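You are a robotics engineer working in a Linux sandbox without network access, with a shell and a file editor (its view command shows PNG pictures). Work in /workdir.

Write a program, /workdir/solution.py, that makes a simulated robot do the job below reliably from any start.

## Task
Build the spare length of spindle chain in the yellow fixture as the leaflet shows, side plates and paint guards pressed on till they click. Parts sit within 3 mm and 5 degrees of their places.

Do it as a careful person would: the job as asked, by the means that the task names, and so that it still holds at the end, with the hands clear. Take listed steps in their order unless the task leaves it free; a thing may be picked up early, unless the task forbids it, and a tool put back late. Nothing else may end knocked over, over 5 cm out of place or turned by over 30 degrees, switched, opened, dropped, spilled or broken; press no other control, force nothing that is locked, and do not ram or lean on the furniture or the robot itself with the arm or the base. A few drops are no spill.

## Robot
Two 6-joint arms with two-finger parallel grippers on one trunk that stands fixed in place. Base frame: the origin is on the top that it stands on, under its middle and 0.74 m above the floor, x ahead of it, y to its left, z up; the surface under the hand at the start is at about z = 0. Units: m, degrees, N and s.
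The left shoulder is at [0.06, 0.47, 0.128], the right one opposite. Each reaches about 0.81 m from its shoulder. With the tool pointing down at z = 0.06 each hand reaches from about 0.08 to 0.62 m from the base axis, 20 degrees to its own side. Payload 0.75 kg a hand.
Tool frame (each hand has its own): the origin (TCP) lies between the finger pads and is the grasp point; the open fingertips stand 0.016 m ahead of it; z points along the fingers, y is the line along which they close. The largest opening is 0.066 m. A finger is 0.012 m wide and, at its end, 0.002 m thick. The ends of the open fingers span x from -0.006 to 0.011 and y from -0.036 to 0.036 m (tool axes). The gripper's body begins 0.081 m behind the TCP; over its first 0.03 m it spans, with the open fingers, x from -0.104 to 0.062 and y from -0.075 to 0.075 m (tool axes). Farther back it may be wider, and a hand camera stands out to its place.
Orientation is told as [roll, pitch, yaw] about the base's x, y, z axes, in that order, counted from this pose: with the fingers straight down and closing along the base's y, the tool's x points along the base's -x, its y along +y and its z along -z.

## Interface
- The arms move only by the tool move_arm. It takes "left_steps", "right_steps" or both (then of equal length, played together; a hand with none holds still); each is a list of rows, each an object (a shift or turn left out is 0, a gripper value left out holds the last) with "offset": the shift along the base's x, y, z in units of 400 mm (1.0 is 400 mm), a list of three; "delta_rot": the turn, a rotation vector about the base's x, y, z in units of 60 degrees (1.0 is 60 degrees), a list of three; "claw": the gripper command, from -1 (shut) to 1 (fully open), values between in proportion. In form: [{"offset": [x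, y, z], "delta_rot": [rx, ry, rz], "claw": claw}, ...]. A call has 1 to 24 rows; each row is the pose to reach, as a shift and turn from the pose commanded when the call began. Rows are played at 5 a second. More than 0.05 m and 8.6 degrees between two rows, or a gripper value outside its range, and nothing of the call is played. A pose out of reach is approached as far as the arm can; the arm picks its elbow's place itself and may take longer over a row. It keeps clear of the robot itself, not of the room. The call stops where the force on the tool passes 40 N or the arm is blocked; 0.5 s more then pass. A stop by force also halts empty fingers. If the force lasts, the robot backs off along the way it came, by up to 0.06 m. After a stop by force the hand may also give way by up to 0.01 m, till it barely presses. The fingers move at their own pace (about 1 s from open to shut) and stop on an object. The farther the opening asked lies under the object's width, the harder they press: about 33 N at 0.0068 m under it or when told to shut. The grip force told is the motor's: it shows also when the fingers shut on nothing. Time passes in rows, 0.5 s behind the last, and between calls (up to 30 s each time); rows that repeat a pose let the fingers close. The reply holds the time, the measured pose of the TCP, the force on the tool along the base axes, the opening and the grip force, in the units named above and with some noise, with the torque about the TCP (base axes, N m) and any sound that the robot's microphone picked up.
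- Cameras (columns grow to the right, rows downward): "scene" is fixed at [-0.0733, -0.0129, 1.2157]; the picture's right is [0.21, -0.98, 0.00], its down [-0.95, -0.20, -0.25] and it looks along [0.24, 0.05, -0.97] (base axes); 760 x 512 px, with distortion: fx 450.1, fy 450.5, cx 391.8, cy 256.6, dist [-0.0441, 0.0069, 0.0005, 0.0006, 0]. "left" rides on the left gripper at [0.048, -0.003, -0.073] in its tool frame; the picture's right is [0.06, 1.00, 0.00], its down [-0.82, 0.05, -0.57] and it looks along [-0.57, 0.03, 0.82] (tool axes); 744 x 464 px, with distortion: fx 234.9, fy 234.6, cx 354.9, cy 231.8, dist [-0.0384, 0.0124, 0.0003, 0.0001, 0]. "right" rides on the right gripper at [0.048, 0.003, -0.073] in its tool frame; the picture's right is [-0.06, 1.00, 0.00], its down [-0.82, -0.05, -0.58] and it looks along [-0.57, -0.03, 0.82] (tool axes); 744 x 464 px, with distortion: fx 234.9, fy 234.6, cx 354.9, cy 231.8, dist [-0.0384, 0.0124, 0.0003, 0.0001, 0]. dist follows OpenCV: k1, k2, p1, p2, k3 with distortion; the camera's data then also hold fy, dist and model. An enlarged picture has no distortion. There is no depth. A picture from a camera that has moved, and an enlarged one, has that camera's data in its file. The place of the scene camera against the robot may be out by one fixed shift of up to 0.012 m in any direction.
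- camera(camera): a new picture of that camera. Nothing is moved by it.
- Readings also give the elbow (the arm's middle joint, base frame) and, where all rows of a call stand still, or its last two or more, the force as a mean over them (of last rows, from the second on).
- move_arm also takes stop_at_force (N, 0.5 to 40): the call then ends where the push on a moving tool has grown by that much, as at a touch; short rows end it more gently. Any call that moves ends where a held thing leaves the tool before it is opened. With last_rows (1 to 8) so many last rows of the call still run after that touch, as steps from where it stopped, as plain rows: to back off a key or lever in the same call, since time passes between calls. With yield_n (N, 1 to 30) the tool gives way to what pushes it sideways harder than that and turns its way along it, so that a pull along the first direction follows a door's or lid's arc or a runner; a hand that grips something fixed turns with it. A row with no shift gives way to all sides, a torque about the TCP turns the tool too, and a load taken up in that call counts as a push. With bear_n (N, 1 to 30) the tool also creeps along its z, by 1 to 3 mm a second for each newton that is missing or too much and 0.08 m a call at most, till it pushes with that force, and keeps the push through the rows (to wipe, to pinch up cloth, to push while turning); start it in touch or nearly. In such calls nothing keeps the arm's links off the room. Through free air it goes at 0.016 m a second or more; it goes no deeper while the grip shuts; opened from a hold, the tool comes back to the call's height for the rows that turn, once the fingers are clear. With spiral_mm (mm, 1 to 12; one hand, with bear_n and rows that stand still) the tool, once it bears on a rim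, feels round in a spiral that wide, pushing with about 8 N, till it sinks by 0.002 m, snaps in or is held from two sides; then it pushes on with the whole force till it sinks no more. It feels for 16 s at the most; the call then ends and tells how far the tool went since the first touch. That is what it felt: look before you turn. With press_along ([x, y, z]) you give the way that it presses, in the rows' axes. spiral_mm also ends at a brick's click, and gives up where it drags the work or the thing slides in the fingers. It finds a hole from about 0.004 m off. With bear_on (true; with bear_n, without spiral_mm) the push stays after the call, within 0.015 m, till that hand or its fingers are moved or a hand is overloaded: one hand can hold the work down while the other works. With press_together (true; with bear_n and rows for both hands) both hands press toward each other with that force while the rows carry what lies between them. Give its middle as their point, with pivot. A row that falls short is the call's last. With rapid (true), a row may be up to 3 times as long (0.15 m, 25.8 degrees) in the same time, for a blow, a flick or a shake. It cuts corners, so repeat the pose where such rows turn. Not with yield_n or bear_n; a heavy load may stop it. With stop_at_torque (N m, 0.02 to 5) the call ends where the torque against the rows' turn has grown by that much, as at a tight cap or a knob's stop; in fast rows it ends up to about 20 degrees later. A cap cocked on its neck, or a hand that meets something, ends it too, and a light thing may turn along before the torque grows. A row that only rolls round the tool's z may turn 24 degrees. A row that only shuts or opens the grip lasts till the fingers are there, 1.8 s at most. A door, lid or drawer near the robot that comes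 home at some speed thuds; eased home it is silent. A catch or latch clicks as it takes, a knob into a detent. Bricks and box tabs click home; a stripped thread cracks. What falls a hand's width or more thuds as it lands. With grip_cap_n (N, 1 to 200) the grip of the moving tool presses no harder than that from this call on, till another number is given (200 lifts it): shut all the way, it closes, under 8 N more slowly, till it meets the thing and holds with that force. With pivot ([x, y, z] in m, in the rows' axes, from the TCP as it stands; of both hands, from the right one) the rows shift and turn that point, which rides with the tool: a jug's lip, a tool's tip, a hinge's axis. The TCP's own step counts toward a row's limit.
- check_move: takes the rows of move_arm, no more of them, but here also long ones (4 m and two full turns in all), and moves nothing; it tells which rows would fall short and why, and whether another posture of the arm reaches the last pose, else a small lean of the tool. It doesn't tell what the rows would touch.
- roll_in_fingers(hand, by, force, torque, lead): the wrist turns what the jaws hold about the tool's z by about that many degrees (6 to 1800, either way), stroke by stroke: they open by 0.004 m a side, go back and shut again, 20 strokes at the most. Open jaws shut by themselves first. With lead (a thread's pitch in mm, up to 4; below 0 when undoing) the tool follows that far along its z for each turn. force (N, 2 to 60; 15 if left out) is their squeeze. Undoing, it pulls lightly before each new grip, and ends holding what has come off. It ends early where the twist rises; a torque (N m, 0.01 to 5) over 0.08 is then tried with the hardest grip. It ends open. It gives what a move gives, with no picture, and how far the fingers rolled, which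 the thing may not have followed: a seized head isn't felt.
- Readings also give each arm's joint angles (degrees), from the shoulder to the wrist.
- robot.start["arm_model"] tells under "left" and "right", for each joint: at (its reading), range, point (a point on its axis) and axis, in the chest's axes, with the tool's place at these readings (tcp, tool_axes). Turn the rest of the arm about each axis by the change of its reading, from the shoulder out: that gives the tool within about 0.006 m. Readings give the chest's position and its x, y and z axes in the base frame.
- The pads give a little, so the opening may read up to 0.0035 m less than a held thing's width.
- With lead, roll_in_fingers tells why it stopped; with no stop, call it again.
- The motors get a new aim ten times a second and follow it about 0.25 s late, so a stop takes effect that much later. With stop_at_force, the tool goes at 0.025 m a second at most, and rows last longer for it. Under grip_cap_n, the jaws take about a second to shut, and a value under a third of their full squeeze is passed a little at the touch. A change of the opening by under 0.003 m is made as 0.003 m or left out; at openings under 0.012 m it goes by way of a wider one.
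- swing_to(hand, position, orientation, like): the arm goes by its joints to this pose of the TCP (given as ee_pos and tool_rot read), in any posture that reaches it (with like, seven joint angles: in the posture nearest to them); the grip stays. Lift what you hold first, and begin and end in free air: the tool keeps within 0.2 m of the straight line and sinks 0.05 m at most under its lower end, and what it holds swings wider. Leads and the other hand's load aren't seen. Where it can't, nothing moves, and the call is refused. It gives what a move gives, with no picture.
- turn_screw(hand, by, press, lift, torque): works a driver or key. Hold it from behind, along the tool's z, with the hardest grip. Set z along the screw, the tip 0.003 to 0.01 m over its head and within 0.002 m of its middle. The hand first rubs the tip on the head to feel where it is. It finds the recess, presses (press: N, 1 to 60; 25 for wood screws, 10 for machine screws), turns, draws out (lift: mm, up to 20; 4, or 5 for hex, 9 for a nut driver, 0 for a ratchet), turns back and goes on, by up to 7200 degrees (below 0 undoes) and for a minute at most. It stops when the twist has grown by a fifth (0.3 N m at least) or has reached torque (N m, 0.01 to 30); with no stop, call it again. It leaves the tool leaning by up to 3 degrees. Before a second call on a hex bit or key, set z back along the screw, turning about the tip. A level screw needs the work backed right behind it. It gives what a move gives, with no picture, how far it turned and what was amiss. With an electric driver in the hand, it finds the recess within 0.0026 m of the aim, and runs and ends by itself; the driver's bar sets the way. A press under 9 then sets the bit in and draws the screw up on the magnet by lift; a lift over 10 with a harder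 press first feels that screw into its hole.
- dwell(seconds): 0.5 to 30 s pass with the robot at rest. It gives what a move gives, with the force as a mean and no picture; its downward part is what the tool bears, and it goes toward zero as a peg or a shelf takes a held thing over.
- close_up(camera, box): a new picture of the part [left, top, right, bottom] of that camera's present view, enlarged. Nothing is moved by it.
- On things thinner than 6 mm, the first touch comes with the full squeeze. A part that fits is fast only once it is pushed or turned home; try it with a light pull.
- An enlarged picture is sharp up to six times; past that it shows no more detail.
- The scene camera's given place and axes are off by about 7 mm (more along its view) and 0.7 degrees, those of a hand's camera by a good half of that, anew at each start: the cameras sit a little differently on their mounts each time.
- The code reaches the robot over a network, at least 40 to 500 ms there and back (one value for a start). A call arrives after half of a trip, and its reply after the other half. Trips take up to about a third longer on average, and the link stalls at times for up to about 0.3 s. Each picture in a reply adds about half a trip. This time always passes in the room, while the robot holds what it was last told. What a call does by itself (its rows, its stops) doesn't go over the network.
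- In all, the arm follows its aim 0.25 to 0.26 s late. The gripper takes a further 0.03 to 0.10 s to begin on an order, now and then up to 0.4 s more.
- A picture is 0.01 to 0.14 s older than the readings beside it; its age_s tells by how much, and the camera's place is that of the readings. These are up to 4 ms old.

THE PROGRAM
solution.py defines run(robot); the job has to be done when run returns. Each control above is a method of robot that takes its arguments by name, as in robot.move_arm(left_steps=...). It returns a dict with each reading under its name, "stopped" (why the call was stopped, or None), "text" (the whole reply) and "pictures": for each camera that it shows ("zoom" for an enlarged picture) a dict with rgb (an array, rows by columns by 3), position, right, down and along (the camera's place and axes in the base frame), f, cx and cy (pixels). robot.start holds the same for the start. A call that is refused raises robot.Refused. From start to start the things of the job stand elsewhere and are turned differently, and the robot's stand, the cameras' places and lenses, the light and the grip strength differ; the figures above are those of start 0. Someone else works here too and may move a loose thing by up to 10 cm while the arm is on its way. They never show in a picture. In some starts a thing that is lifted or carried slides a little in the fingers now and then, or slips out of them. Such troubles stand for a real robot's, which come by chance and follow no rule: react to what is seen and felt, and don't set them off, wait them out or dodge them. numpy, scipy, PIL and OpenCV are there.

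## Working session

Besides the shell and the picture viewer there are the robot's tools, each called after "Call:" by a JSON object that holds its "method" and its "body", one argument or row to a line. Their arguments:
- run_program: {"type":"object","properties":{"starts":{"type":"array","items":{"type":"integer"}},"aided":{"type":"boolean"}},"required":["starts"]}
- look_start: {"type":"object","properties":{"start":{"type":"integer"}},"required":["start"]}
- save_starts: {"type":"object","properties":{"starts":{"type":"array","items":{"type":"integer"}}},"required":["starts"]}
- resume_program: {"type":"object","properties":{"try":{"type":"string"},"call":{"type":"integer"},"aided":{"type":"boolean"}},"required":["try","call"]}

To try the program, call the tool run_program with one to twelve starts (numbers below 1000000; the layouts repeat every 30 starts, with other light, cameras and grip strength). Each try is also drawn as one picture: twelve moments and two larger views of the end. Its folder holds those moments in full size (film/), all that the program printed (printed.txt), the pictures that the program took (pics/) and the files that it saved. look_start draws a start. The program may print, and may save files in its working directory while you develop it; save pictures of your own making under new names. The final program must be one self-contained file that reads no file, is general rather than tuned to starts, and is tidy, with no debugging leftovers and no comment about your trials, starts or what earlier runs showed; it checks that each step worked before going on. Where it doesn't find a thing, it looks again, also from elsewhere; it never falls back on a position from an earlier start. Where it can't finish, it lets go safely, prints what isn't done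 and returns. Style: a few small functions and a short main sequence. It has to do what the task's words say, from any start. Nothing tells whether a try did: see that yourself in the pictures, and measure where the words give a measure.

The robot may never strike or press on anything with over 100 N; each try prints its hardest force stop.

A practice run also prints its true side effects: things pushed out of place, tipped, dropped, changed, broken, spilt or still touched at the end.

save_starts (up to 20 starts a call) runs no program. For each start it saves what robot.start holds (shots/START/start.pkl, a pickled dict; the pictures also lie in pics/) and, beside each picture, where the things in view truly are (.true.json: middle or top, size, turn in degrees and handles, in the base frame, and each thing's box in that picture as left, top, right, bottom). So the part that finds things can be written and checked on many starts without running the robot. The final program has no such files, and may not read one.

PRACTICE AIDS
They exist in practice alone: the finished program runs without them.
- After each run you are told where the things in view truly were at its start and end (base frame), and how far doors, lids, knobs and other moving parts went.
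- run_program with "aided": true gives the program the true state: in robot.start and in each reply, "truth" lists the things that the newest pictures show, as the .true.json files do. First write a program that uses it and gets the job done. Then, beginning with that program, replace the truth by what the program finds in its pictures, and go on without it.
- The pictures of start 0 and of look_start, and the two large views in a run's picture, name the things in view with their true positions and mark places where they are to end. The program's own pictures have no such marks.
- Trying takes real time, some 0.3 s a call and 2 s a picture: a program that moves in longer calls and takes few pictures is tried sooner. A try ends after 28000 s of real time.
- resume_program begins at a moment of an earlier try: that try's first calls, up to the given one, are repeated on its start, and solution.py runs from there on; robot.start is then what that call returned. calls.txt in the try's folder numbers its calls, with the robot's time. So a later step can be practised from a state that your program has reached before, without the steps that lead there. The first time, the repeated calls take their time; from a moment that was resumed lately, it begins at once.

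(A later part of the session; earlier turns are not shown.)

```bash
cd /workdir && cat src/a_geo.py src/b_kin.py src/b_parts.py
```

```text
"""Builds the spare length of spindle chain in the yellow fixture.

Parts are found by laying models of them on the hand cameras' pictures. The same pictures
show how far each arm's readings are out. Every part is looked at before it is taken,
measured in the fingers before it is set in, and checked when it sits."""
from functools import cached_property
from itertools import product

import cv2
import numpy as np
from scipy.ndimage import gaussian_filter1d
from scipy.spatial import ConvexHull
from scipy.spatial.transform import Rotation
from scipy.special import expit

MM, DEG = 0.001, np.pi / 180
X, Y, Z = np.eye(3)
inv, norm = np.linalg.inv, np.linalg.norm


class Trouble(Exception):
    """A step did not work out."""


# ---------------------------------------------------------------- poses and shapes

def pose(place=(0, 0, 0), turn=(0, 0, 0)):
    """4x4 poses from places and rotation vectors, one or many."""
    R = Rotation.from_rotvec(np.reshape(turn, (-1, 3))).as_matrix().reshape(np.shape(turn) + (3,))
    T = np.zeros(np.broadcast_shapes(R.shape[:-2], np.shape(place)[:-1]) + (4, 4))
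    T[..., :3, :3], T[..., :3, 3], T[..., 3, 3] = R, place, 1
    return T


def twist(T):
    """Places and rotation vectors of poses, six numbers each."""
    turn = Rotation.from_matrix(T[..., :3, :3].reshape(-1, 3, 3)).as_rotvec()
    return np.concatenate([T[..., :3, 3], turn.reshape(T.shape[:-2] + (3,))], -1)


def apply(T, points):
    return np.asarray(points) @ T[:3, :3].T + T[:3, 3]


def raised(T, height):
    return pose(np.multiply.outer(height, Z)) @ T


def unit(v):
    return v / (norm(v, axis=-1, keepdims=True) + 1e-12)


def spins(count, whole=360):
    return pose(turn=np.outer(np.arange(count) * whole / count * DEG, Z))


# How a surface differs from its surroundings in log red, green and blue.
DARK, LIGHT, YELLOW, GREY, CHROME = (-.3, -1.8, 1.2), (1.5, -.8, .2), (.6, .4, -1), (0.1, -0.1, 0.1), (0, 0, 0)


class Solid:
    """A convex piece of a thing, given by points in mm; without a tone it only hides what is behind it."""

    def __init__(self, points, tone=None):
        self.points = np.asarray(points, float) * MM
        hull = ConvexHull(self.points)
        self.tone, self.faces = tone, hull.equations
        self.planes = np.unique(hull.equations.round(7), axis=0)
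        face, corner = np.nonzero(hull.neighbors > np.arange(len(hull.simplices))[:, None])
        self.sides = np.c_[face, hull.neighbors[face, corner]]
        self.ends = self.points[np.c_[hull.simplices[face, (corner + 1) % 3], hull.simplices[face, (corner + 2) % 3]]]
        self.middle = self.points.mean(0)
        self.radius = norm(self.points - self.middle, axis=1).max()

    def at(self, T):
        return Solid(apply(T, self.points) / MM, self.tone)

    def edges(self, eye):
        """End points of the edges that form the outline as seen from the eye."""
        return self.ends[(self.faces @ np.r_[eye, 1] > 0)[self.sides].sum(1) == 1]

    def met(self, points, eye, margin=0.0):
        """Where the rays from the eye enter the solid, as shares of the way to the points; infinite if they pass it."""
        share = np.full(len(points), np.inf)
        near = unit(points - eye) @ (self.middle - eye) > np.sqrt(max(0, norm(self.middle - eye) ** 2 - (self.radius + margin) ** 2))
        if near.any():
            rise = (points[near] - eye) @ self.planes[:, :3].T
            t = (margin - self.planes @ np.r_[eye, 1]) / np.where(rise == 0, 1e-12, rise)
            enter, leave = np.where(rise < 0, t, 0).max(1), np.where(rise >= 0, t, np.inf).min(1)
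            share[near] = np.where(enter <= leave, enter, np.inf)
        return share


def rings(profile, at=(0, 0)):
    """Points of a turned piece, from (radius, height) pairs."""
    return [(at[0] + r * np.cos(a), at[1] + r * np.sin(a), z) for r, z in profile for a in np.arange(24) * 15 * DEG]


def lathe(profile, tone, at=(0, 0)):
    return Solid(rings(profile, at), tone)


def disc(radius, height, tone, at=(0, 0)):
    return lathe([(radius, height + 0.04), (radius, height + 0.08)], tone, at)


def block(xs, ys, zs, tone, round_by=0.0):
    corners = np.array([(x, y, z) for x in xs for y in ys for z in zs], float)
    out = np.sign(corners - corners.mean(0))
    ways = unit(np.array([(i, j, k) for i in (0, 1) for j in (0, 1) for k in (0, 1)][1:], float))
    return Solid(np.concatenate([corners + round_by * out * (way - 1) for way in ways]), tone)


def link_plate(low, high, tone):
    def half(s):
        return rings([(8, low), (8, high)], (s * 17.5, 0)) + [(s * 5, y, z) for y in (-5.5, 5.5) for z in (low, high)]
    return [Solid(half(-1), tone), Solid(half(1), tone), block((-5, 5), (-5.5, 5.5), (low, high), tone)]
from a_geo import *
# ---------------------------------------------------------------- the arm's build

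UPPER, FORE, HAND, CRANK = 0.3059, 0.3, 0.2, 11.31 * DEG
STEPS = [(0, 0, 0), (0, 0, 0), (0.06, 0, 0.3), (0.2, 0, 0), (0.1, 0, 0), (0, 0, 0)]
AXES = np.array([Z, Y, Y, X, Y, X])
FLANGE = pose(HAND * X, 90 * DEG * Y)
DOWN = pose(turn=180 * DEG * Y)
MASSES = [(1, (0.02, 0, 0.2), 0.8), (2, (0.1, 0, 0), 0.32), (3, (0.05, 0, 0), 0.41), (4, (0.045, 0, 0.01), 0.12), (5, (0.11, 0, 0.015), 0.6)]
# How far each joint sags per newton metre, and how far friction holds it back, unloaded and per newton metre.
SAG = np.array([0, 0.175, 0.16, 0.55, 0.17, 0]) * DEG
FRICTION, GEARING = np.array([(0.26, 0.3, 0.44, 0.11, 0.15, 0.32), (0, 0.06, 0, 0, 0, 0)]) * DEG


def chain(shoulder, q):
    """Poses of the six links and of the tool, for one set of joint angles or many."""
    links = [pose(shoulder)]
    for j in range(6):
        links.append(links[-1] @ pose(STEPS[j], q[..., j, None] * AXES[j]))
    return links[1:] + [links[-1] @ FLANGE]


def joints_for(shoulder, T):
    """Joint angles for tool poses, with the elbow up and the wrist bent down; a straight arm where out of reach."""
    x, y, h = np.moveaxis(T[..., :3, 3] - HAND * T[..., :3, 2] - shoulder, -1, 0)
    waist, far = np.arctan2(y, x), np.sqrt(x * x + y * y + h * h).clip(0.05, UPPER + FORE - 1e-6)
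    lift = np.arctan2(np.hypot(x, y), h) - np.arccos((UPPER ** 2 + far ** 2 - FORE ** 2) / (2 * UPPER * far)) - CRANK
    bend = np.pi / 2 + CRANK - np.arccos((UPPER ** 2 + FORE ** 2 - far ** 2) / (2 * UPPER * FORE))
    W = pose(turn=-(lift + bend)[..., None] * Y) @ pose(turn=-waist[..., None] * Z) @ T @ inv(FLANGE)
    return np.stack([waist, lift, bend, np.arctan2(W[..., 1, 0], -W[..., 2, 0]), np.arccos(W[..., 0, 0].clip(-1, 1)),
                     np.arctan2(W[..., 0, 1], W[..., 0, 2])], -1)


def loads(q):
    """The torque of the arm's own weight on each joint."""
    links, torque = chain(np.zeros(3), q), np.zeros(q.shape)
    for k, middle, mass in MASSES:
        for j in range(1, k + 1):
            lever = (links[k] @ [*middle, 1] - links[j][..., 3])[..., :3]
            torque[..., j] += (np.cross(lever, -9.81 * mass * Z) * (links[j][..., :3, :3] @ AXES[j])).sum(-1)
    return torque
from b_kin import *
# ---------------------------------------------------------------- the things of the job


def finger_solids(gap):
    """The fingers as the hand's camera sees them, in the tool's frame."""
    tip = [(x, y, 16) for x in (-3, 7) for y in (0, 1.6)]
    waist = [(-13.7, 2.9, -15), (12.8, 2.9, -15), (-13.7, 12, -15), (12.8, 16, -15)]
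    root = [(-25, 4, -70), (-25, 24, -70), (18, 4, -70), (28, 5, -48), (28, 23, -48), (20, 24, -70)]
    return [Solid([(x, s * (gap / 2 / MM + y), z) for x, y, z in points], tone)
            for points, tone in ((tip + waist, DARK), (waist + root, None)) for s in (-1, 1)]


class Hold:
    """A way to hold a part.

    The fingers close on the contact point, which lies depth behind their tips, along the part's y turned
    by closing. tilt turns the tool about that line; a positive one brings the camera down."""

    def __init__(self, contact, closing, width, depth, tilt, cost):
        self.contact, self.width, self.cost = np.multiply(contact, MM), width * MM, cost
        self.tool = pose(self.contact, np.multiply(closing, DEG)) @ pose(turn=-tilt * DEG * Y) @ DOWN @ pose((-2 * MM, 0, (depth - 16) * MM))


def grips(contact, closing, width, depth, tilts, cost=0.0):
    """Holds with these tilts, of which the first is liked best."""
    return [Hold(contact, closing, width, depth, tilt, cost + ((tilt - tilts[0]) / 30) ** 2) for tilt in tilts]


class Kind:
    """A sort of thing.

    boxes stand for it in collision checks: middle, half sizes and rounding in mm. rests are the poses in
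    which it can lie on the table, and turns the moves that leave it looking the same. holds serve to set
    it in, spare holds only to move it, and presses are poses of the shut fingers that click it home."""

    def __init__(self, name, tone, solids, boxes, rests=(np.eye(4),), turns=spins(2), holds=(), spare=(), presses=()):
        self.name, self.tone, self.solids, self.boxes = name, tone, solids, np.array(boxes) * MM
        self.rests, self.turns, self.holds, self.spare, self.presses = rests, turns, list(holds), list(spare), presses
        self.shades = {DARK: (1, 0, 0), YELLOW: (0, 0, 1)}.get(tone, (0, 1, name in ('tray', 'leaflet')))
        self.points = np.concatenate([solid.points for solid in solids])
        self.middle = (self.points.min(0) + self.points.max(0)) / 2


def lying(height, lean=0.0):
    """The rest of a part on its side, its foot's middle at the height and its top lower by the lean."""
    return pose(height * MM * Z, (90 + lean) * DEG * X)


def pin(u, top):
    return lathe([(3.5, 3.1), (3.5, top - 2.5), (2.25, top)], CHROME, (u, 0))


ENDS = (-17.5, 17.5)
PLATE_BOX = (0, 0, 1.5, 24, 6.5, 0, 1.5)
TILTS = (0, 10, -10, 20, -20, 30, -30, 40, -40, 50, -50, 60, -60)
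SPINDLE_TILTS = (20, 10, 0, 30, 40, 50, 60, -20, -40)

PIN_LINK = Kind(
    'pin link', DARK, link_plate(0, 3, DARK) + [pin(u, 46) for u in ENDS],
    [PLATE_BOX] + [(u, 0, 23, 0, 0, 19.5, 3.5) for u in ENDS], (np.eye(4), lying(8, 6)),
    holds=grips((0, 0, 16), 90 * Z, 42, 5, TILTS),
    spare=[hold for a in (0, 45, -45) for hold in grips((17.5, 0, 30), a * Z, 7, 6, TILTS, 1)])
ROLLER_LINK = Kind(
    'roller link', DARK, link_plate(0, 3, DARK) + link_plate(15, 18, DARK)
    + [lathe([(7.9, 3), (7.9, 15)], DARK, (u, 0)) for u in ENDS] + [disc(4.7, 18, CHROME, (u, 0)) for u in ENDS],
    [(0, 0, 9, 22, 4.5, 5.5, 3.5)], (np.eye(4), lying(8)),
    holds=grips((0, 0, 16.5), 0 * Z, 11, 8, TILTS[:5]) + grips((0, 0, 12), 90 * Z, 51, 6, TILTS, 0.3),
    spare=[hold for a in (0, 22, -22) for hold in grips((17.5, 0, 12), a * Z, 16, 6, TILTS, 1)])
SIDE_PLATE = Kind(
    'side plate', YELLOW, link_plate(0, 3, YELLOW) + [disc(3.8, 3, GREY, (u, 0)) for u in ENDS], [PLATE_BOX],
    holds=grips((0, 0, 1.5), 0 * Z, 11, 7, TILTS[:9]) + grips((0, 0, 1.5), 90 * Z, 51, 4, TILTS[:9], 1.5),
    presses=[hold for a in (0, 45, 90, 135) for hold in grips((0, 0, 3), a * Z, 0, 0, TILTS[:5])])
BLACK_SPINDLE = Kind(
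    'black spindle', DARK, [lathe([(r, a), (r, b)], DARK) for r, a, b in ((7, 0, 22), (5.5, 22, 117), (4, 117, 133))],
    [(0, 0, 11, 0, 0, 5, 7), (0, 0, 66, 0, 0, 62, 5.5)], (lying(7, 0.9), np.eye(4)), spins(24),
    holds=grips((0, 0, 92), 0 * Z, 11, 8, SPINDLE_TILTS) + grips((0, 0, 107), 0 * Z, 11, 8, SPINDLE_TILTS, 0.7),
    spare=grips((0, 0, 60), 0 * Z, 11, 4, (90, 70, -90, -70), 1))
SILVER_SPINDLE = Kind(
    'silver spindle', CHROME,
    [lathe([(r, a), (r, b)], CHROME) for r, a, b in ((7, 0, 22), (5.5, 22, 33), (9.5, 33, 53), (5.5, 53, 125), (3.5, 125, 157))],
    [(0, 0, 11, 0, 0, 5, 7), (0, 0, 43, 0, 0, 3, 9.7), (0, 0, 78, 0, 0, 75, 5.5)], (lying(12.3, 3.1), np.eye(4)), spins(24),
    holds=grips((0, 0, 100), 0 * Z, 11, 8, SPINDLE_TILTS) + grips((0, 0, 115), 0 * Z, 11, 8, SPINDLE_TILTS, 0.7),
    spare=grips((0, 0, 66), 0 * Z, 11, 6, (90, 70, -90, -70), 1))
GUARD = Kind(
    'paint guard', LIGHT, [lathe([(10, 0), (10, 22), (7, 25)], LIGHT), lathe([(7, 25), (6, 41), (5, 42)], LIGHT)],
    [(0, 0, 11, 0, 0, 3, 10.3), (0, 0, 32, 0, 0, 4, 7)], (lying(10), np.eye(4)), spins(24),
    holds=grips((0, 0, 14), 0 * Z, 20, 7, (50, 45, 55, 40, 60, 30, 70)) + grips((0, 0, 14), 0 * Z, 20, 7, (-45, -40, -50, -35), 1),
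    spare=grips((0, 0, 13), 0 * Z, 20, 6, [90 + tilt for tilt in TILTS]) + grips((0, 0, 13), 0 * Z, 20, 6, [tilt - 90 for tilt in TILTS])
    + [hold for s in (90, -90) for hold in grips((0, 0, 21), s * X, 42, 5, TILTS[:1], 1)],
    presses=grips((0, 0, 42), 0 * Z, 0, 0, TILTS[:3]))

FIXTURE = Kind(
    'fixture', YELLOW, [block((-149.3, 149.3), (-29.9, 29.9), (0, 12), YELLOW, 2)]
    + [block((-132.5, 132.5), (s * 8.4, s * 12.9), (10, 18), YELLOW, 1.2) for s in (-1, 1)]
    + [block((s * a, s * b), (-8.25, 8.25), (14.95, 15), GREY) for s in (-1, 1) for a, b in ((25.8, 44.2), (95.8, 132.5))]
    + [disc(4.55, 14, GREY, (u, v)) for u in (-139.4, 139.4) for v in (-20.9, 20.9)] + [pin(u, 36.2) for u in (-122.5, 122.5)],
    [(0, 0, 6, 148, 28.5, 4.5, 1.5), (0, 0, 15, 131, 12, 1.5, 1.5)] + [(u, 0, 25, 0, 0, 8, 3.5) for u in (-122.5, 122.5)])
RACK_PEGS, TRAY_ROWS = np.arange(-125, 126, 50), (-46, 0, 46)
RACK = Kind('rack', LIGHT, [block((-149, 149), (-24.6, 24.6), (0, 10), LIGHT, 1.5)],
            [(0, 0, 5, 148, 24, 4, 1)] + [(u, 0, 20, 0, 0, 10, 3.5) for u in RACK_PEGS])
TRAY = Kind('tray', LIGHT, [block((-34, 34), (-62, 62), (0, 10), LIGHT, 1.5)]
            + [lathe([(6, 10), (6, 20)], None, (u, v)) for u in ENDS for v in TRAY_ROWS],
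            [(0, 0, 5, 33, 61, 4, 1)] + [(u, v, 15, 0, 0, 4, 6) for u in ENDS for v in TRAY_ROWS])
LEAFLET = Kind('leaflet', LIGHT, [Solid([(x + d, y, z) for x, z in ((0, 3), (149, 260)) for y in (-210, 210) for d in (0, 2)], LIGHT)],
               [(50 + 0.577 * z, 0, z / 2 + 8, 50, 212, z / 2 + 8, 1) for z in range(0, 250, 20)], turns=spins(1))
```

```bash
cd /workdir && cat src/c_see.py src/d_hand.py
```

```text
from b_parts import *
# ---------------------------------------------------------------- seeing

CELL = 2 * MM
TABLE = np.stack(np.meshgrid(np.arange(-0.06, 0.72, CELL), np.arange(-0.38, 0.6, CELL), [0.0], indexing='ij'), -1)[:, :, 0]


class View:
    """A picture from a hand's camera."""

    def __init__(self, picture, hand, fingers=True):
        self.hand, self.fingers = hand, finger_solids(hand.gap) if fingers else []
        self.joints = joints_for(hand.shoulder, camera_pose(picture) @ inv(hand.told_mount))
        self.f = np.array([picture['f'], picture.get('fy', picture['f'])])
        self.centre = np.array([picture['cx'], picture['cy']])
        self.dist = np.asarray(picture.get('dist', np.zeros(5)), float)
        self.size = np.array(picture['rgb'].shape[1::-1])
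        self.log = np.log(cv2.GaussianBlur(picture['rgb'].astype(np.float32), (0, 0), 0.7) + 12)

    def camera(self):
        return self.hand.camera(self.joints)

    def project(self, points):
        """Pixels of points given in the camera's frame."""
        xy = points[..., :2] / np.maximum(points[..., 2:], 1e-3)
        r2 = np.minimum((xy ** 2).sum(-1, keepdims=True), 4)
        k1, k2, p1, p2, _ = self.dist
        skew = 2 * xy * (xy @ [p2, p1])[..., None] + r2 * [p2, p1]
        return (xy * (1 + k1 * r2 + k2 * r2 ** 2) + skew) * self.f + self.centre

    def shows(self, points):
        """Which points of the camera's frame lie in the picture and clear of the fingers."""
        pixels, mount = self.project(points), self.hand.mount()
        seen = ((pixels >= 2) & (pixels < self.size - 3)).all(-1) & (points[:, 2] > 0.02)
        for solid in self.fingers:
            seen[seen] = solid.met(apply(mount, points[seen]), mount[:3, 3], 0.7 * MM) > 1
        return seen

    @cached_property
    def likeness(self):
        """Maps of how dark, white and yellow the picture is against the table's colour."""
        spots = apply(inv(self.camera()), TABLE[::5, ::5].reshape(-1, 3))
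        d = self.log - np.median(sample(self.log, self.project(spots[self.shows(spots)])[None])[0], axis=0)
        yellow = expit((d @ np.float32(YELLOW) - 0.5) / 0.1)
        dark = expit(np.maximum((d[..., 2] - d[..., 1] - 0.1) / 0.015, (-d.mean(2) - 0.8) / 0.1)) * (1 - yellow)
        white = expit((d[..., 0] - d[..., 1] - 0.05) / 0.012) * (1 - dark - yellow)
        return np.dstack([dark, white, yellow])


def sample(image, pixels):
    return cv2.remap(image, pixels.astype(np.float32), None, cv2.INTER_LINEAR, borderMode=cv2.BORDER_REPLICATE)


def camera_pose(picture):
    axes = np.c_[picture['right'], picture['down'], picture['along']]
    return pose(picture['position'], Rotation.from_matrix(axes).as_rotvec())


def outline(view, solids, T, cover=(), spacing=6):
    """Visible edge points of solids at T in the camera's frame: points, pixels, normals and tones.

    Edges between like colours are left out. cover lists what else may hide the solids, as pairs of
    solids and their pose in the camera's frame."""
    eye, found = inv(T)[:3, 3], []
    for solid in solids:
        if solid.tone is not None:
            ends = solid.edges(eye)
            lengths = norm(np.diff(view.project(apply(T, ends)), axis=1)[:, 0], axis=1).clip(1e-6, 1500)
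            total = np.r_[0, np.cumsum(lengths)]
            s = np.arange(spacing / 2, total[-1], spacing)
            k = np.searchsorted(total, s) - 1
            way = ends[k, 1] - ends[k, 0]
            points = ends[k, 0] + way * ((s - total[k]) / lengths[k])[:, None]
            out = np.cross(way, points - eye)
            out *= np.sign(((points - solid.middle) * out).sum(1))[:, None]
            found.append(np.c_[points, unit(way), unit(out), np.tile(solid.tone, (len(k), 1))])
    E = np.concatenate(found)
    E = E[view.shows(apply(T, E[:, :3]))]
    beside, nearest, behind = apply(T, E[:, :3] + 0.1 * MM * E[:, 6:9]), np.full(len(E), np.inf), np.zeros((len(E), 3))
    for others, place in [(solids, T), *cover]:
        points, origin = apply(inv(place), beside), inv(place)[:3, 3]
        for solid in others:
            share = solid.met(points, origin)
            behind[share < nearest], nearest = solid.tone or CHROME, np.minimum(share, nearest)
    seen = (nearest > 0.997) & ((E[:, 9:] != behind).any(1) | (nearest > 1.02) & ~behind.any(1))
    E, behind = E[seen], behind[seen]
    pixels, ahead, beyond = (view.project(apply(T, E[:, :3] + d * 1e-4)) for d in (0, E[:, 3:6], E[:, 6:9]))
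    normals = unit(ahead - pixels) @ [[0, 1], [-1, 0]]
    normals *= np.sign((normals * (beyond - pixels)).sum(1))[:, None]
    return E[:, :3], pixels, normals, (E[:, 9:] - behind) * E[:, 9:].any(1)[:, None]


def edge_strength(view, pixels, normals, tones, reach):
    """How much each place along the normals looks like the expected edge, from 0 to 1."""
    s = np.arange(-reach, reach + 1)
    line = pixels[:, None] + s[:, None] * normals[:, None]
    across = (normals @ [[0, 1], [-1, 0]])[:, None]
    colour = sum(sample(view.log, line + k * across) for k in (-2, 0, 2)) / 3
    step = -2.5 * gaussian_filter1d(colour, 1.0, axis=1, order=1)
    contrast = np.where(tones.any(1)[:, None], (step * tones[:, None]).sum(2), 0.6 * norm(step, axis=2))
    contrast = np.maximum(contrast - 0.01, 0)
    around = np.maximum(cv2.dilate(contrast, np.ones((1, 7), np.uint8)), 1e-6)
    return s, (contrast / around) ** 4 * around / (around + 0.08)


def fit(views, solids, T, spread, reach, cover=(), frame=np.eye(4)):
    """Moves solids from the pose T till their edges lie on those in the pictures.

    spread is the expected error of T along and about the axes of frame, a pose on the solids.
    reach holds the distances within which edges are sought, pass by pass. Returns the pose,
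    the share of edge points that were met and the weight of the evidence (6 x 6)."""
    def moved(x):
        return T @ frame @ pose(x[..., :3], x[..., 3:]) @ inv(frame)

    x, prior, eyes = np.zeros(6), np.diag(1 / np.square(spread)), [inv(view.camera()) for view in views]
    for distance in reach:
        lines = []
        for view, eye in zip(views, eyes):
            points, pixels, normals, tones = outline(view, solids, eye @ moved(x), [(s, eye @ at) for s, at in cover])
            if len(points) > 5:
                nudged = view.project(np.array([apply(eye @ M, points) for M in moved(x + 1e-6 * np.eye(6))]))
                scale = view.f[0] / np.median(apply(eye @ moved(x), points)[:, 2])
                lines.append((((nudged - pixels) * normals).sum(2).T * 1e6,
                              *edge_strength(view, pixels, normals, tones, max(4, int(distance * scale)))))
        if not lines:
            return T, 0.0, 0 * prior
        dx = np.zeros(6)
        for shrink in np.repeat(0.6 * 0.7 ** np.arange(5), 3):
            A, b, met = prior.copy(), -prior @ x, []
            for J, s, strength in lines:
                width = max(1.0, shrink * s[-1])
                w = strength * np.exp(-0.5 * ((s - (J @ dx)[:, None]) / width) ** 2)
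                mass = w.sum(1)
                trust = mass / (mass + 0.3) / (6 * width ** 2)
                A += J.T @ (J * trust[:, None])
                b += J.T @ (trust * (w @ s) / (mass + 1e-9))
                met.append(w.max(1))
            dx = np.linalg.solve(A, b)
        x = x + dx
    return moved(x), np.concatenate(met).mean(), A - prior


def top_view(views, height):
    """The likeness maps of all views laid on a level plane; where none sees it, they are undecided."""
    layers = []
    for view in views:
        camera = view.camera()
        points = apply(inv(camera), TABLE + height * Z)
        seen = norm(points, axis=2) < 1.9 * camera[2, 3]
        seen[seen] = view.shows(points[seen])
        layers.append(np.where(seen[..., None], sample(view.likeness, view.project(points)), np.float32(2)))
    layers = np.sort(layers, axis=0)
    count = (layers < 2).sum(0, keepdims=True)
    middle = sum(np.take_along_axis(layers, k, 0)[0] for k in (np.maximum(count - 1, 0) // 2, count // 2)) / 2
    return np.where(count[0], middle, np.float32(0.3))


def template(kind, T):
    """The footprint of a thing at T as two filters: its inside, and a ring around it."""
    half = int(norm(apply(T, kind.points)[:, :2], axis=1).max() / CELL) + 6
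    inside = np.zeros((2 * half + 1,) * 2, np.uint8)
    for solid in kind.solids:
        if solid.tone == kind.tone:
            corners = np.round((apply(T, solid.points)[:, 1::-1] / CELL + half) * 16).astype(np.int32)
            cv2.fillConvexPoly(inside, cv2.convexHull(corners), 1, shift=4)
    away = cv2.distanceTransform(1 - inside, cv2.DIST_L2, 3)
    ring = (away > 1) & (away < 5)
    if kind is LEAFLET:
        ahead = (np.moveaxis(np.indices(inside.shape), 0, -1) - half) @ T[:2, 0] * CELL
        inside, ring = inside * (ahead < 0.02), ring & (ahead < 0.02)
    return [(mask / mask.sum()).astype(np.float32) for mask in (inside, ring)]


def matches(top, kind, rest, allowed, count):
    """The poses whose footprints match the top view best, within the allowed cells."""
    like = top @ np.float32(kind.shades)
    rest = pose(-(apply(rest, kind.middle) * (1, 1, 0) * (kind is not LEAFLET))) @ rest
    size = norm(kind.points, axis=1).max()
    turns = spins(int(np.clip(size / 1.2 / MM, 24, 120))) @ rest
    around = 1 - (like + top.sum(2)) / 2
    scores = np.array([cv2.filter2D(like, -1, inside) + cv2.filter2D(around, -1, ring) - 1
                       for inside, ring in (template(kind, T) for T in turns)])
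    best, found = scores.max(0) * allowed, []
    while len(found) < count and best.max() > 0.25:
        at = np.unravel_index(best.argmax(), best.shape)
        found.append(pose(TABLE[at]) @ turns[scores[:, at[0], at[1]].argmax()])
        best[norm(TABLE - TABLE[at], axis=2) < 0.02] = 0
    return found


def agreement(views, kind, T, cover=()):
    """How well the pictures show the thing's colour inside its outline and not outside, up to 1."""
    steps = []
    for view in views:
        eye = inv(view.camera())
        _, pixels, normals, tones = outline(view, kind.solids, eye @ T, [(s, eye @ at) for s, at in cover], 3)
        own = tones @ kind.tone > 0.5
        if own.any():
            inner, outer = sample(view.likeness, pixels[own] + np.array([-2, 2])[:, None, None] * normals[own]) @ kind.shades
            steps.append(inner - outer)
    return np.concatenate(steps).mean() if steps else 0.0


def level_frame(kind, T):
    """The frame on a thing at T that has its middle and the base's axes."""
    return inv(T) @ pose(apply(T, kind.middle))
from c_see import *
# ---------------------------------------------------------------- moving an arm

OPEN = 0.066
# Expected errors of an arm: joint zeros, give per newton metre, the camera's place and turn on its mount.
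ARM_SPREAD = np.r_[np.array([1.5, 1.5, 1.5, 4, 4, 4]) * DEG, np.array([1e-3, .15, .2, 1, 1, 1e-3]) * DEG, [0.1 * MM] * 3, [0.4 * DEG] * 3]


class Hand:
    """One arm. Poses and joint angles are true ones unless they are called read or aimed."""

    def __init__(self, robot, side):
        self.robot, self.side = robot, side
        self.shoulder = np.array([0.06, 0.47 if side == 'left' else -0.47, 0.128])
        self.errors, self.shift, self.lag = np.zeros(18), np.zeros(3), np.zeros(6)
        self.held, self.in_hand, self.aim = None, None, None
        self.note(robot.start)
        self.told_mount = inv(chain(self.shoulder, self.read)[-1]) @ camera_pose(robot.start['pictures'][side])
        self.wide = View(robot.start['pictures'][side], self)

    def note(self, reply):
        turn = Rotation.from_euler('xyz', reply[self.side + '_tool_rot'], degrees=True).as_rotvec()
        self.read = joints_for(self.shoulder, pose(reply[self.side + '_ee_pos'], turn) @ DOWN)
        self.gap, self.reply = reply[self.side + '_finger_gap'], reply

    def true(self, read, errors=None):
        errors = self.errors if errors is None else errors
        return read + errors[..., :6] + errors[..., 6:12] * loads(read)

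    def mount(self, errors=None):
        """The camera in the tool's frame; its errors turn it about the fingertips, which it is set by."""
        errors = self.errors if errors is None else errors
        tips = pose(16 * MM * Z)
        return tips @ pose(self.shift + errors[..., 12:15], errors[..., 15:]) @ inv(tips) @ self.told_mount

    def camera(self, read, errors=None):
        return chain(self.shoulder, self.true(read, errors))[-1] @ self.mount(errors)

    def tool(self):
        return chain(self.shoulder, self.true(self.read))[-1]

    def joints(self):
        return self.true(self.read)

    def play(self, path, gap=None, **options):
        """Follows rows of joint angles, aiming past sag and friction."""
        reads, ways = path + path - self.true(path), [np.zeros(6)]
        reads += path - self.true(reads)
        for step in np.diff(reads, axis=0, prepend=[self.read]):
            ways.append((ways[-1] + step / (0.05 * DEG)).clip(-1, 1))
        aims = reads - SAG * loads(reads) + (FRICTION + GEARING * abs(loads(reads))) * ways[1:] - self.lag
        if self.aim is None:
            self.sync()
        aims = spaced(self.shoulder, np.r_[[self.aim], aims])
        for first in range(0, len(aims), 24):
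            base, rows = chain(self.shoulder, self.aim)[-1], chain(self.shoulder, aims[first:first + 24])[-1]
            self.send([{'offset': list((T[:3, 3] - base[:3, 3]) / 0.4), 'delta_rot': list(twist(T @ inv(base))[3:] / (60 * DEG)), **claw(gap)}
                       for T in rows], **options)
            self.aim = aims[first:first + 24][-1]
            if self.reply['stopped']:
                self.aim = None
                raise Trouble(f"the {self.side} arm stopped: {self.reply['stopped']}")

    def send(self, rows, **options):
        self.note(self.robot.move_arm(**{self.side + '_steps': rows}, **options))

    def bear(self, force, rows, **options):
        """Presses straight down."""
        self.send([{}] * rows, bear_n=force, press_along=[0, 0, -1], **options)
        self.aim = None

    def force(self):
        return np.array(self.reply[self.side + '_ft_force'])

    def sync(self):
        """Makes sure of the pose that rows count from, by naming it outright."""
        aim = self.read - SAG * loads(self.read)
        T = chain(self.shoulder, aim)[-1]
        turn = Rotation.from_matrix((T @ inv(DOWN))[:3, :3]).as_euler('xyz', degrees=True)
        self.note(self.robot.swing_to(hand=self.side, position=list(T[:3, 3]), orientation=list(turn)))
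        self.aim = aim

    def line(self, goal, pace=0.02, **options):
        """Moves the tool straight to the goal, by about pace a row at most."""
        start = self.tool()
        step = twist(inv(start) @ goal)
        share = eased(max(norm(step[:3]) / pace, norm(step[3:]) / (5 * DEG)))[:, None]
        self.play(joints_for(self.shoulder, start @ pose(share * step[:3], share * step[3:])), **options)

    def miss(self, goal, point):
        """How far a point of the tool's frame is from where the goal puts it."""
        return apply(self.tool(), point) - apply(goal, point)

    def settle(self, goal, point=np.zeros(3), within=1 * MM):
        """Comes down on the goal, the same way each time, till a point of the tool's frame is near enough."""
        q = joints_for(self.shoulder, goal)
        back = joints_for(self.shoulder, raised(goal, 8 * MM)) - q
        back = np.copysign(np.maximum(abs(back), 0.35 * DEG), back)
        for _ in range(5):
            self.play(q + np.outer([1, 1, 1, 0.6, 0.3, 0.1, 0, 0, 0], back))
            note('  settle', miss=self.miss(goal, point) * 1000, q=(self.joints() - q) / DEG * 10)  #DEV
            if norm(self.miss(goal, point) * (1, 1, 0.4)) < within:
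                break
            self.lag = self.lag + 0.85 * (self.joints() - q)

    def set_gap(self, gap):
        """Opens or shuts the fingers while the arm stands."""
        self.send([claw(gap)])

    def look(self, points=None):
        """A picture, enlarged about the points if some are given."""
        if points is None:
            return View(self.robot.camera(camera=self.side)['pictures'][self.side], self)
        pixels = self.wide.project(apply(inv(self.camera(self.read)), points))
        low, high = pixels.min(0).clip(0, self.wide.size), pixels.max(0).clip(0, self.wide.size)
        half = self.wide.size * np.clip(((high - low) / self.wide.size).max(), 0.2, 0.8) / 2
        middle = np.clip((low + high) / 2, half, self.wide.size - half)
        return View(self.robot.close_up(camera=self.side, box=[*(middle - half), *(middle + half)])['pictures']['zoom'], self)


def claw(gap):
    return {} if gap is None else {'claw': float(np.clip(2 * gap / OPEN - 1, -1, 1))}


def eased(rows):
    """Shares of a way for a move of so many full rows, with a soft start and a softer end."""
    for n in range(1, 200):
        speeds = np.minimum(1, np.minimum((np.arange(n) + 1) / 2, ((n - np.arange(n)) / 3.5) ** 1.5))
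        if speeds.sum() >= rows:
            break
    return np.cumsum(speeds) / speeds.sum()


def strides(shoulder, path):
    """The steps along a path of joint angles, in units of the longest row."""
    T = chain(shoulder, path)[-1]
    steps = twist(inv(T[:-1]) @ T[1:])
    return np.maximum(norm(steps[:, :3], axis=1) / 0.048, norm(steps[:, 3:], axis=1) / (8.3 * DEG))


def spaced(shoulder, path):
    """The path after its first row, with rows put in where a step is too long."""
    return np.concatenate([np.linspace(a, b, int(n) + 2)[1:] for a, b, n in zip(path, path[1:], strides(shoulder, path))])
```

```bash
cd /workdir && cat src/e_plan.py src/f_cell.py src/g_find.py
```

```text
from d_hand import *
# ---------------------------------------------------------------- keeping clear

LOWEST = np.array([-170, -60, -78, -110, 12, -172]) * DEG
HIGHEST = np.array([170, 68, 75, 110, 120, 172]) * DEG
RANDOM = np.random.default_rng(0)


def patch(a, b, c, d, across, along):
    """Balls (x, y, z, radius) that fill the patch between the rows a-b and c-d, given in mm."""
    return np.linspace(np.linspace(a, b, across), np.linspace(c, d, across), along).reshape(-1, 4) * MM


def row(a, b, count):
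    return np.linspace(a, b, count) * MM


FINGER_BALLS = np.r_[patch((-2, .8, 14.7, 1.3), (6, .8, 14.7, 1.3), (-8, 8, -15, 6), (7, 9.5, -15, 7), 3, 7),
                     patch((-11, 10, -27, 8), (11, 11, -27, 9), (-17, 13, -60, 12), (19, 13, -52, 13), 3, 3)]
BODY_BALLS = np.r_[patch((-10, -60, -94, 25), (10, -60, -94, 25), (-10, 60, -94, 25), (10, 60, -94, 25), 2, 6),
                   row((52, 0, -79, 18), (30, 0, -95, 16), 2), row((-88, 0, -113, 35), (0, 0, -130, 33), 3)]
WRIST_BALLS = row((0, 0, -165, 32), (0, 0, -200, 34), 2)
FOREARM_BALLS = row((0, 0, 0, 42), (240, 0, 0, 32), 6)
UPPER_BALLS = row((0, 0, 150, 32), (0, 0, 300, 38), 4)

# The table, the wall to the left, the camera's pole and the feet of the arms.
ROOM = [(np.eye(4), np.array([(300, 0, -101, 900, 1200, 100, 1), (300, 671, 400, 900, 100, 500, 1), (0, 0, 20, 0, 0, 45, 52)]
                             + [(60, y, 0, 0, 0, 80, 75) for y in (-470, 470)]
                             + [(60, y, -60, 0, 0, 0, 125) for y in (-470, 470)]) * MM),
        (pose(0.08 * Z, -17 * DEG * Y), np.array([(0, 0, 250, 0, 0, 250, 38)]) * MM)]
# What may stand on the table before it has been looked at.
UNSEEN = [(np.eye(4), np.array([(300, 0, 0, 400, 900, 100, 1), (550, 0, 0, 200, 900, 175, 1)]) * MM),
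          (pose(0.45 * X), LEAFLET.boxes * (1, 1, 1, 1, 5, 1, 1))]


class Obstacles:
    """Rounded boxes, from pairs of a pose and the boxes in it."""

    def __init__(self, groups):
        backs = np.concatenate([inv(T @ pose(boxes[:, :3])) for T, boxes in groups])
        sizes = np.concatenate([boxes[:, 3:] for _, boxes in groups]).astype(np.float32)
        self.backs, self.half, self.rounding = backs[:, :3].transpose(1, 2, 0).astype(np.float32), sizes[:, :3].T, sizes[:, 3]

    def distance(self, points):
        points = np.concatenate([points, np.ones_like(points[..., :1])], -1).astype(np.float32)
        squares = sum(np.maximum(abs(points @ self.backs[k]) - self.half[k], 0) ** 2 for k in range(3))
        return (np.sqrt(squares) - self.rounding).min(-1)


def arm_boxes(hand):
    links = chain(hand.shoulder, hand.joints())
    return [(links[k], np.array(boxes) * MM) for k, boxes in
            ((1, [(0, 0, 150, 0, 0, 150, 45)]), (2, [(150, 0, 0, 150, 0, 0, 45)]), (6, [(-20, 0, -90, 60, 45, 80, 35)]))]


def balls_of(kind, T):
    """Balls that fill a thing's boxes at the pose T."""
    balls = []
    for box in kind.boxes:
        radius = max(box[6], 3 * MM)
        ticks = [np.linspace(c - h, c + h, int(np.ceil(1.3 * h / radius)) + 1) for c, h in zip(box[:3], box[3:6])]
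        balls += [(*apply(T, point), radius) for point in np.stack(np.meshgrid(*ticks), -1).reshape(-1, 3)]
    return np.array(balls)


def clearance(hand, obstacles, q, gap, load=np.zeros((0, 4))):
    """The least distance of arm, hand and load from the obstacles and from one another, for each row of q."""
    links, finger = chain(hand.shoulder, q), FINGER_BALLS + (0, gap / 2, 0, 0)
    groups = [(6, BODY_BALLS), (2, FOREARM_BALLS), (1, UPPER_BALLS), (6, np.r_[WRIST_BALLS, finger, finger * (1, -1, 1, 1), load])]
    places = [(links[k][:, None, :3, :3] @ balls[:, :3, None])[..., 0] + links[k][:, None, :3, 3] for k, balls in groups]
    outer = obstacles.distance(np.concatenate(places, 1)) - np.concatenate([balls[:, 3] for _, balls in groups])
    own = norm(places[0][:, :, None] - places[1][:, None], axis=3) - BODY_BALLS[:, 3, None] - FOREARM_BALLS[:, 3]
    return np.minimum(outer.min(1), own.min((1, 2)) + 0.01)


def strain(q):
    """How awkward postures are; infinite outside the range that is used."""
    room = np.minimum(q - LOWEST, HIGHEST - q)
    return np.where((room > 0).all(-1), 0.6 * np.exp(-room.clip(0) / (12 * DEG)).sum(-1), np.inf)


def find_path(hand, obstacles, goal, gap, load):
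    """Rows of joint angles on a smooth, clear curve from where the arm is to the goal."""
    start = hand.joints()

    def curve(bend):
        return lambda t: start + np.outer(t, goal - start) + 3 * np.outer(t * (1 - t) ** 2, bend[0]) + 3 * np.outer(t * t * (1 - t), bend[1])

    ends = clearance(hand, obstacles, np.array([start, goal]), gap, load).clip(None, 0.012) - 0.002
    for size in np.linspace(0, 1, 400):
        bend = [0.9 * size ** 0.6 * (RANDOM.uniform(0.2, 1) * np.array([0, -1, 0, 0, 0.7, 0]) + RANDOM.normal(size=6) * (.3, .1, .4, .5, .4, .8))
                + sign * (goal - start) / 3 * RANDOM.choice([0, 1]) for sign in (-1, 1)]
        path = curve(bend)
        q = path(np.linspace(0, 1, 20))
        if size and ((q < np.minimum(LOWEST, start) - 2 * DEG) | (q > np.maximum(HIGHEST, start) + 2 * DEG)).any():
            continue
        for count in (12, int(strides(hand.shoulder, q).sum() * 8) + 12):
            t = np.linspace(0, 1, count)
            gone = np.r_[0, np.cumsum(strides(hand.shoulder, path(t)))] * 0.048
            needed = np.minimum(0.012, np.minimum(ends[0] + 0.15 * gone, ends[1] + 0.15 * (gone[-1] - gone)))
            if (clearance(hand, obstacles, path(t), gap, load) < needed).any():
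                break
        else:
            return path(np.interp(eased(gone[-1] / 0.044) * gone[-1], gone, t))
    raise Trouble(f'no clear way for the {hand.side} arm')
from e_plan import *
# ---------------------------------------------------------------- the work place

# Tool places, turns about the vertical and tilts from which the table is looked over; the first is the arm's rest.
VIEWPOINTS = {'left': [((0.31, 0.38, 0.26), 0, 0), ((0.26, 0.14, 0.25), 0, -12), ((0.20, 0.20, 0.25), 180, 5), ((0.27, 0.15, 0.21), -90, 10),
                       ((0.37, 0.22, 0.25), 0, 0), ((0.26, 0.22, 0.24), 80, -15)],
              'right': [((0.30, -0.47, 0.26), 0, 0), ((0.27, -0.10, 0.25), 0, -12), ((0.20, -0.12, 0.25), 180, 5), ((0.27, -0.13, 0.21), 90, 10),
                        ((0.40, -0.12, 0.26), 0, 12)]}
SIGHTING_FLOOR = np.diag(np.square([0.3 * MM] * 3 + [0.1 * DEG] * 3))


def tool_pose(place, yaw, tilt):
    return pose(place, yaw * DEG * Z) @ pose(turn=-tilt * DEG * Y) @ DOWN


class Thing:
    def __init__(self, kind, T):
        self.kind, self.pose, self.seat = kind, T, None

    def middle(self):
        return apply(self.pose, self.kind.middle)


class Cell:
    """The robot and what is known of the things around it."""

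    def __init__(self, robot):
        self.hands = [Hand(robot, side) for side in ('left', 'right')]
        self.fixture, self.things, self.sightings, self.fences = None, [], [], UNSEEN

    def other(self, hand):
        return self.hands[hand is self.hands[0]]

    def all(self, kind):
        return [thing for thing in self.things if thing.kind is kind]

    def cover(self):
        """The tall things, which may hide others."""
        return [(thing.kind.solids, thing.pose) for thing in self.things if thing.kind in (BLACK_SPINDLE, SILVER_SPINDLE)]

    def obstacles(self, hand, without=None, arms=True):
        things = [(thing.pose, thing.kind.boxes) for thing in self.things if thing not in (without, hand.held)]
        return Obstacles(ROOM + self.fences + things + (arm_boxes(self.other(hand)) if arms else []))

    def move(self, hand, goal, gap=None):
        """Takes the tool to the goal on a clear way, the other arm having gone to its rest."""
        self.rest(self.other(hand))
        self.travel(hand, goal, gap)

    def rest(self, hand):
        goal = tool_pose(*VIEWPOINTS[hand.side][0])
        if norm(hand.miss(goal, np.zeros(3))) > 0.05:
            self.travel(hand, goal)

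    def travel(self, hand, goal, gap=None):
        hand.lag = np.zeros(6)
        load = balls_of(hand.held.kind, hand.in_hand) if hand.held else np.zeros((0, 4))
        hand.play(find_path(hand, self.obstacles(hand), joints_for(hand.shoulder, goal), max(hand.gap, gap or 0), load), gap)

    def sight(self, view, T, weight):
        """Notes where a view shows the fixture."""
        self.sightings.append((view.hand, view.joints, inv(view.camera()) @ T, inv(inv(weight + 1e-3 * np.eye(6)) + SIGHTING_FLOOR)))

    def calibrate(self, rounds=3):
        """Finds the arms' errors and the fixture's place that explain all sightings best."""
        x = np.r_[twist(self.fixture.pose)[[0, 1, 5]], self.hands[0].errors, self.hands[1].errors]
        prior = np.diag(np.r_[0.0, 0, 0, ARM_SPREAD ** -2, ARM_SPREAD ** -2])
        for _ in range(rounds):
            trials = x + 1e-6 * np.eye(len(x) + 1, len(x), -1)
            fixtures, A, b = pose(trials[:, :3] * (1, 1, 0), trials[:, :3] * Z), prior.copy(), -prior @ x
            for hand, read, seen, weight in self.sightings:
                errors = np.split(trials[:, 3:], 2, axis=1)[self.hands.index(hand)]
                misses = twist(inv(hand.camera(read, errors) @ seen) @ fixtures)
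                J, W = (misses[1:] - misses[0]).T * 1e6, weight / (1 + misses[0] @ weight @ misses[0] / 12)
                A, b = A + J.T @ W @ J, b - J.T @ W @ misses[0]
            x = x + np.linalg.solve(A, b)
        self.fixture.pose = pose(x[:3] * (1, 1, 0), x[:3] * Z)
        self.hands[0].errors, self.hands[1].errors = np.split(x[3:], 2)


def find_fingertips(hand):
    """Sets where the camera sits on the hand from a picture of the open fingers."""
    view = hand.look(apply(hand.tool(), np.array([(0, -50, 16), (0, 50, 16), (25, 0, 16), (-15, 0, 0)]) * MM))
    fingers, view.fingers, tool = view.fingers, [], view.camera() @ inv(hand.mount())
    T, score, _ = fit([view], fingers, tool, [4 * MM] * 3 + [1e-4] * 3, np.array([12, 6, 3, 1]) * MM)
    hand.shift = hand.shift - (inv(tool) @ T)[:3, 3]
    return score
from f_cell import *
# ---------------------------------------------------------------- finding things

LOOSE = {PIN_LINK: 3, ROLLER_LINK: 4, GUARD: 4}
LEVEL = np.array([10 * MM, 10 * MM, 1 * MM, 0.01, 0.01, 0.3])


def nearest_turn(kind, T, like):
    """Of the poses that look the same as T, the one nearest to like."""
    options = T @ kind.turns
    return options[norm(twist(inv(like) @ options)[:, 3:], axis=1).argmin()]


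def area(x_low, x_high, y_low, y_high):
    return (TABLE[..., 0] > x_low) & (TABLE[..., 0] < x_high) & (TABLE[..., 1] > y_low) & (TABLE[..., 1] < y_high)


def register(cell, views):
    """Finds the fixture in the views, and by it the errors of the arms."""
    known = len(cell.sightings)
    for view in views:
        guesses = [cell.fixture.pose] if cell.fixture else []
        if not any(sighting[0] is view.hand for sighting in cell.sightings):
            guesses += matches(top_view([view], 12 * MM), FIXTURE, np.eye(4), area(0.1, 0.42, -0.2, 0.3), 2)
        fits = [fit([view], FIXTURE.solids, T, [0.02] * 3 + [0.06] * 3, np.array([20, 12, 6, 3]) * MM) for T in guesses]
        T, score, weight = max(fits, key=lambda found: found[1], default=(None, 0, None))
        if score > 0.55:
            cell.fixture = cell.fixture or Thing(FIXTURE, T)
            cell.sight(view, nearest_turn(FIXTURE, T, cell.fixture.pose), weight)
            cell.calibrate()
    if cell.fixture:
        del cell.sightings[known:]
        for view in views:
            T, score, weight = fit([view], FIXTURE.solids, cell.fixture.pose, [0.005] * 3 + [0.02] * 3, np.array([8, 4, 2]) * MM)
            if score > 0.55:
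                cell.sight(view, T, weight)
        cell.calibrate()


def examine(views, kind, T, cover=()):
    """Lays a thing that rests near T on the views; returns its pose and how good the match is, up to 1."""
    good = [view for view in views if view.shows(apply(inv(view.camera()) @ T, kind.points)).mean() > 0.3
            and norm(view.camera()[:3, 3] - T[:3, 3]) < 2.2 * view.camera()[2, 3]]
    T, score, _ = fit(good, kind.solids, T, LEVEL, np.array([9, 5, 2]) * MM, cover, level_frame(kind, T))
    return T, (score + agreement(good, kind, T, cover)) / 2 * (1 if len(good) > 1 else 0.85)


def free_cells(cell, margin):
    """The cells of the table that are ours and on which nothing known stands."""
    ground = ROOM + cell.fences + [(thing.pose, thing.kind.boxes) for thing in cell.things]
    free = Obstacles(ground).distance(TABLE[::2, ::2] + 12 * MM * Z) > margin
    return free.repeat(2, 0).repeat(2, 1)[:len(TABLE), :TABLE.shape[1]] & (TABLE[..., 1] > cell.border - 0.02)


def find_border(cell, top):
    """Fences off what lies beyond the yellow line to the right."""
    yellow = top[..., 2].mean(0) * (TABLE[0, :, 1] < -0.15)
    cell.border = TABLE[0, yellow.argmax(), 1] if yellow.max() > 0.25 else TABLE[0, 0, 1]
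    cell.fences = [(pose(cell.border * Y), np.array([(450, -125, 0, 270, 100, 25, 1), (450, -150, 0, 270, 100, 95, 1), (620, -150, 0, 120, 100, 260, 1)]) * MM)]


def find_stand(cell, views, top, kind, allowed):
    found = [examine(views, kind, T) for T in matches(top, kind, np.eye(4), allowed & free_cells(cell, 0.005), 3)]
    T, quality = max(found, key=lambda match: match[1], default=(None, 0))
    if quality > 0.4:
        cell.things.append(Thing(kind, T))
        cell.things[-1].quality = quality  #DEV
        cell.things += stock(views, kind, T)


def stock(views, kind, T):
    """The side plates on the tray or the spindles in the rack."""
    if kind is TRAY:
        return [Thing(SIDE_PLATE, T @ pose((0, v * MM, 20 * MM))) for v in TRAY_ROWS]
    slots = [T @ pose((u * MM, 0, 10 * MM)) for u in RACK_PEGS if kind is RACK]
    slots.sort(key=lambda slot: -agreement(views, BLACK_SPINDLE, slot))
    return [Thing(BLACK_SPINDLE if k < 4 else SILVER_SPINDLE, slot) for k, slot in enumerate(slots)]


def find_loose(cell, views, top, kinds):
    """Adds things of these kinds that lie on the table, the best matches first, till their number is full."""
    allowed, cover = free_cells(cell, 4 * MM), cell.cover()
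    found = [(kind, *examine(views, kind, T, cover)) for kind in kinds for T in matches(top, kind, kind.rests[0], allowed, 9)]
    cell.found = found  #DEV
    for kind, T, quality in sorted(found, key=lambda match: -match[2]):
        thing = Thing(kind, T)
        thing.quality = quality  #DEV
        if (quality > 0.45 and len(cell.all(kind)) < LOOSE[kind]
                and all(norm(thing.middle()[:2] - other.middle()[:2]) > 0.025 for other in cell.things if other.kind in LOOSE)):
            cell.things.append(thing)


def take_stock(cell, views):
    top = top_view(views, 6 * MM)
    find_border(cell, top)
    cell.things = [cell.fixture]
    for kind, allowed in ((RACK, area(0.25, 0.7, -1, 1)), (TRAY, area(0, 0.5, -1, 1)), (LEAFLET, area(0.4, 0.7, -0.2, 0.55))):
        find_stand(cell, views, top, kind, allowed)
    find_loose(cell, views, top, LOOSE)
    return top
```

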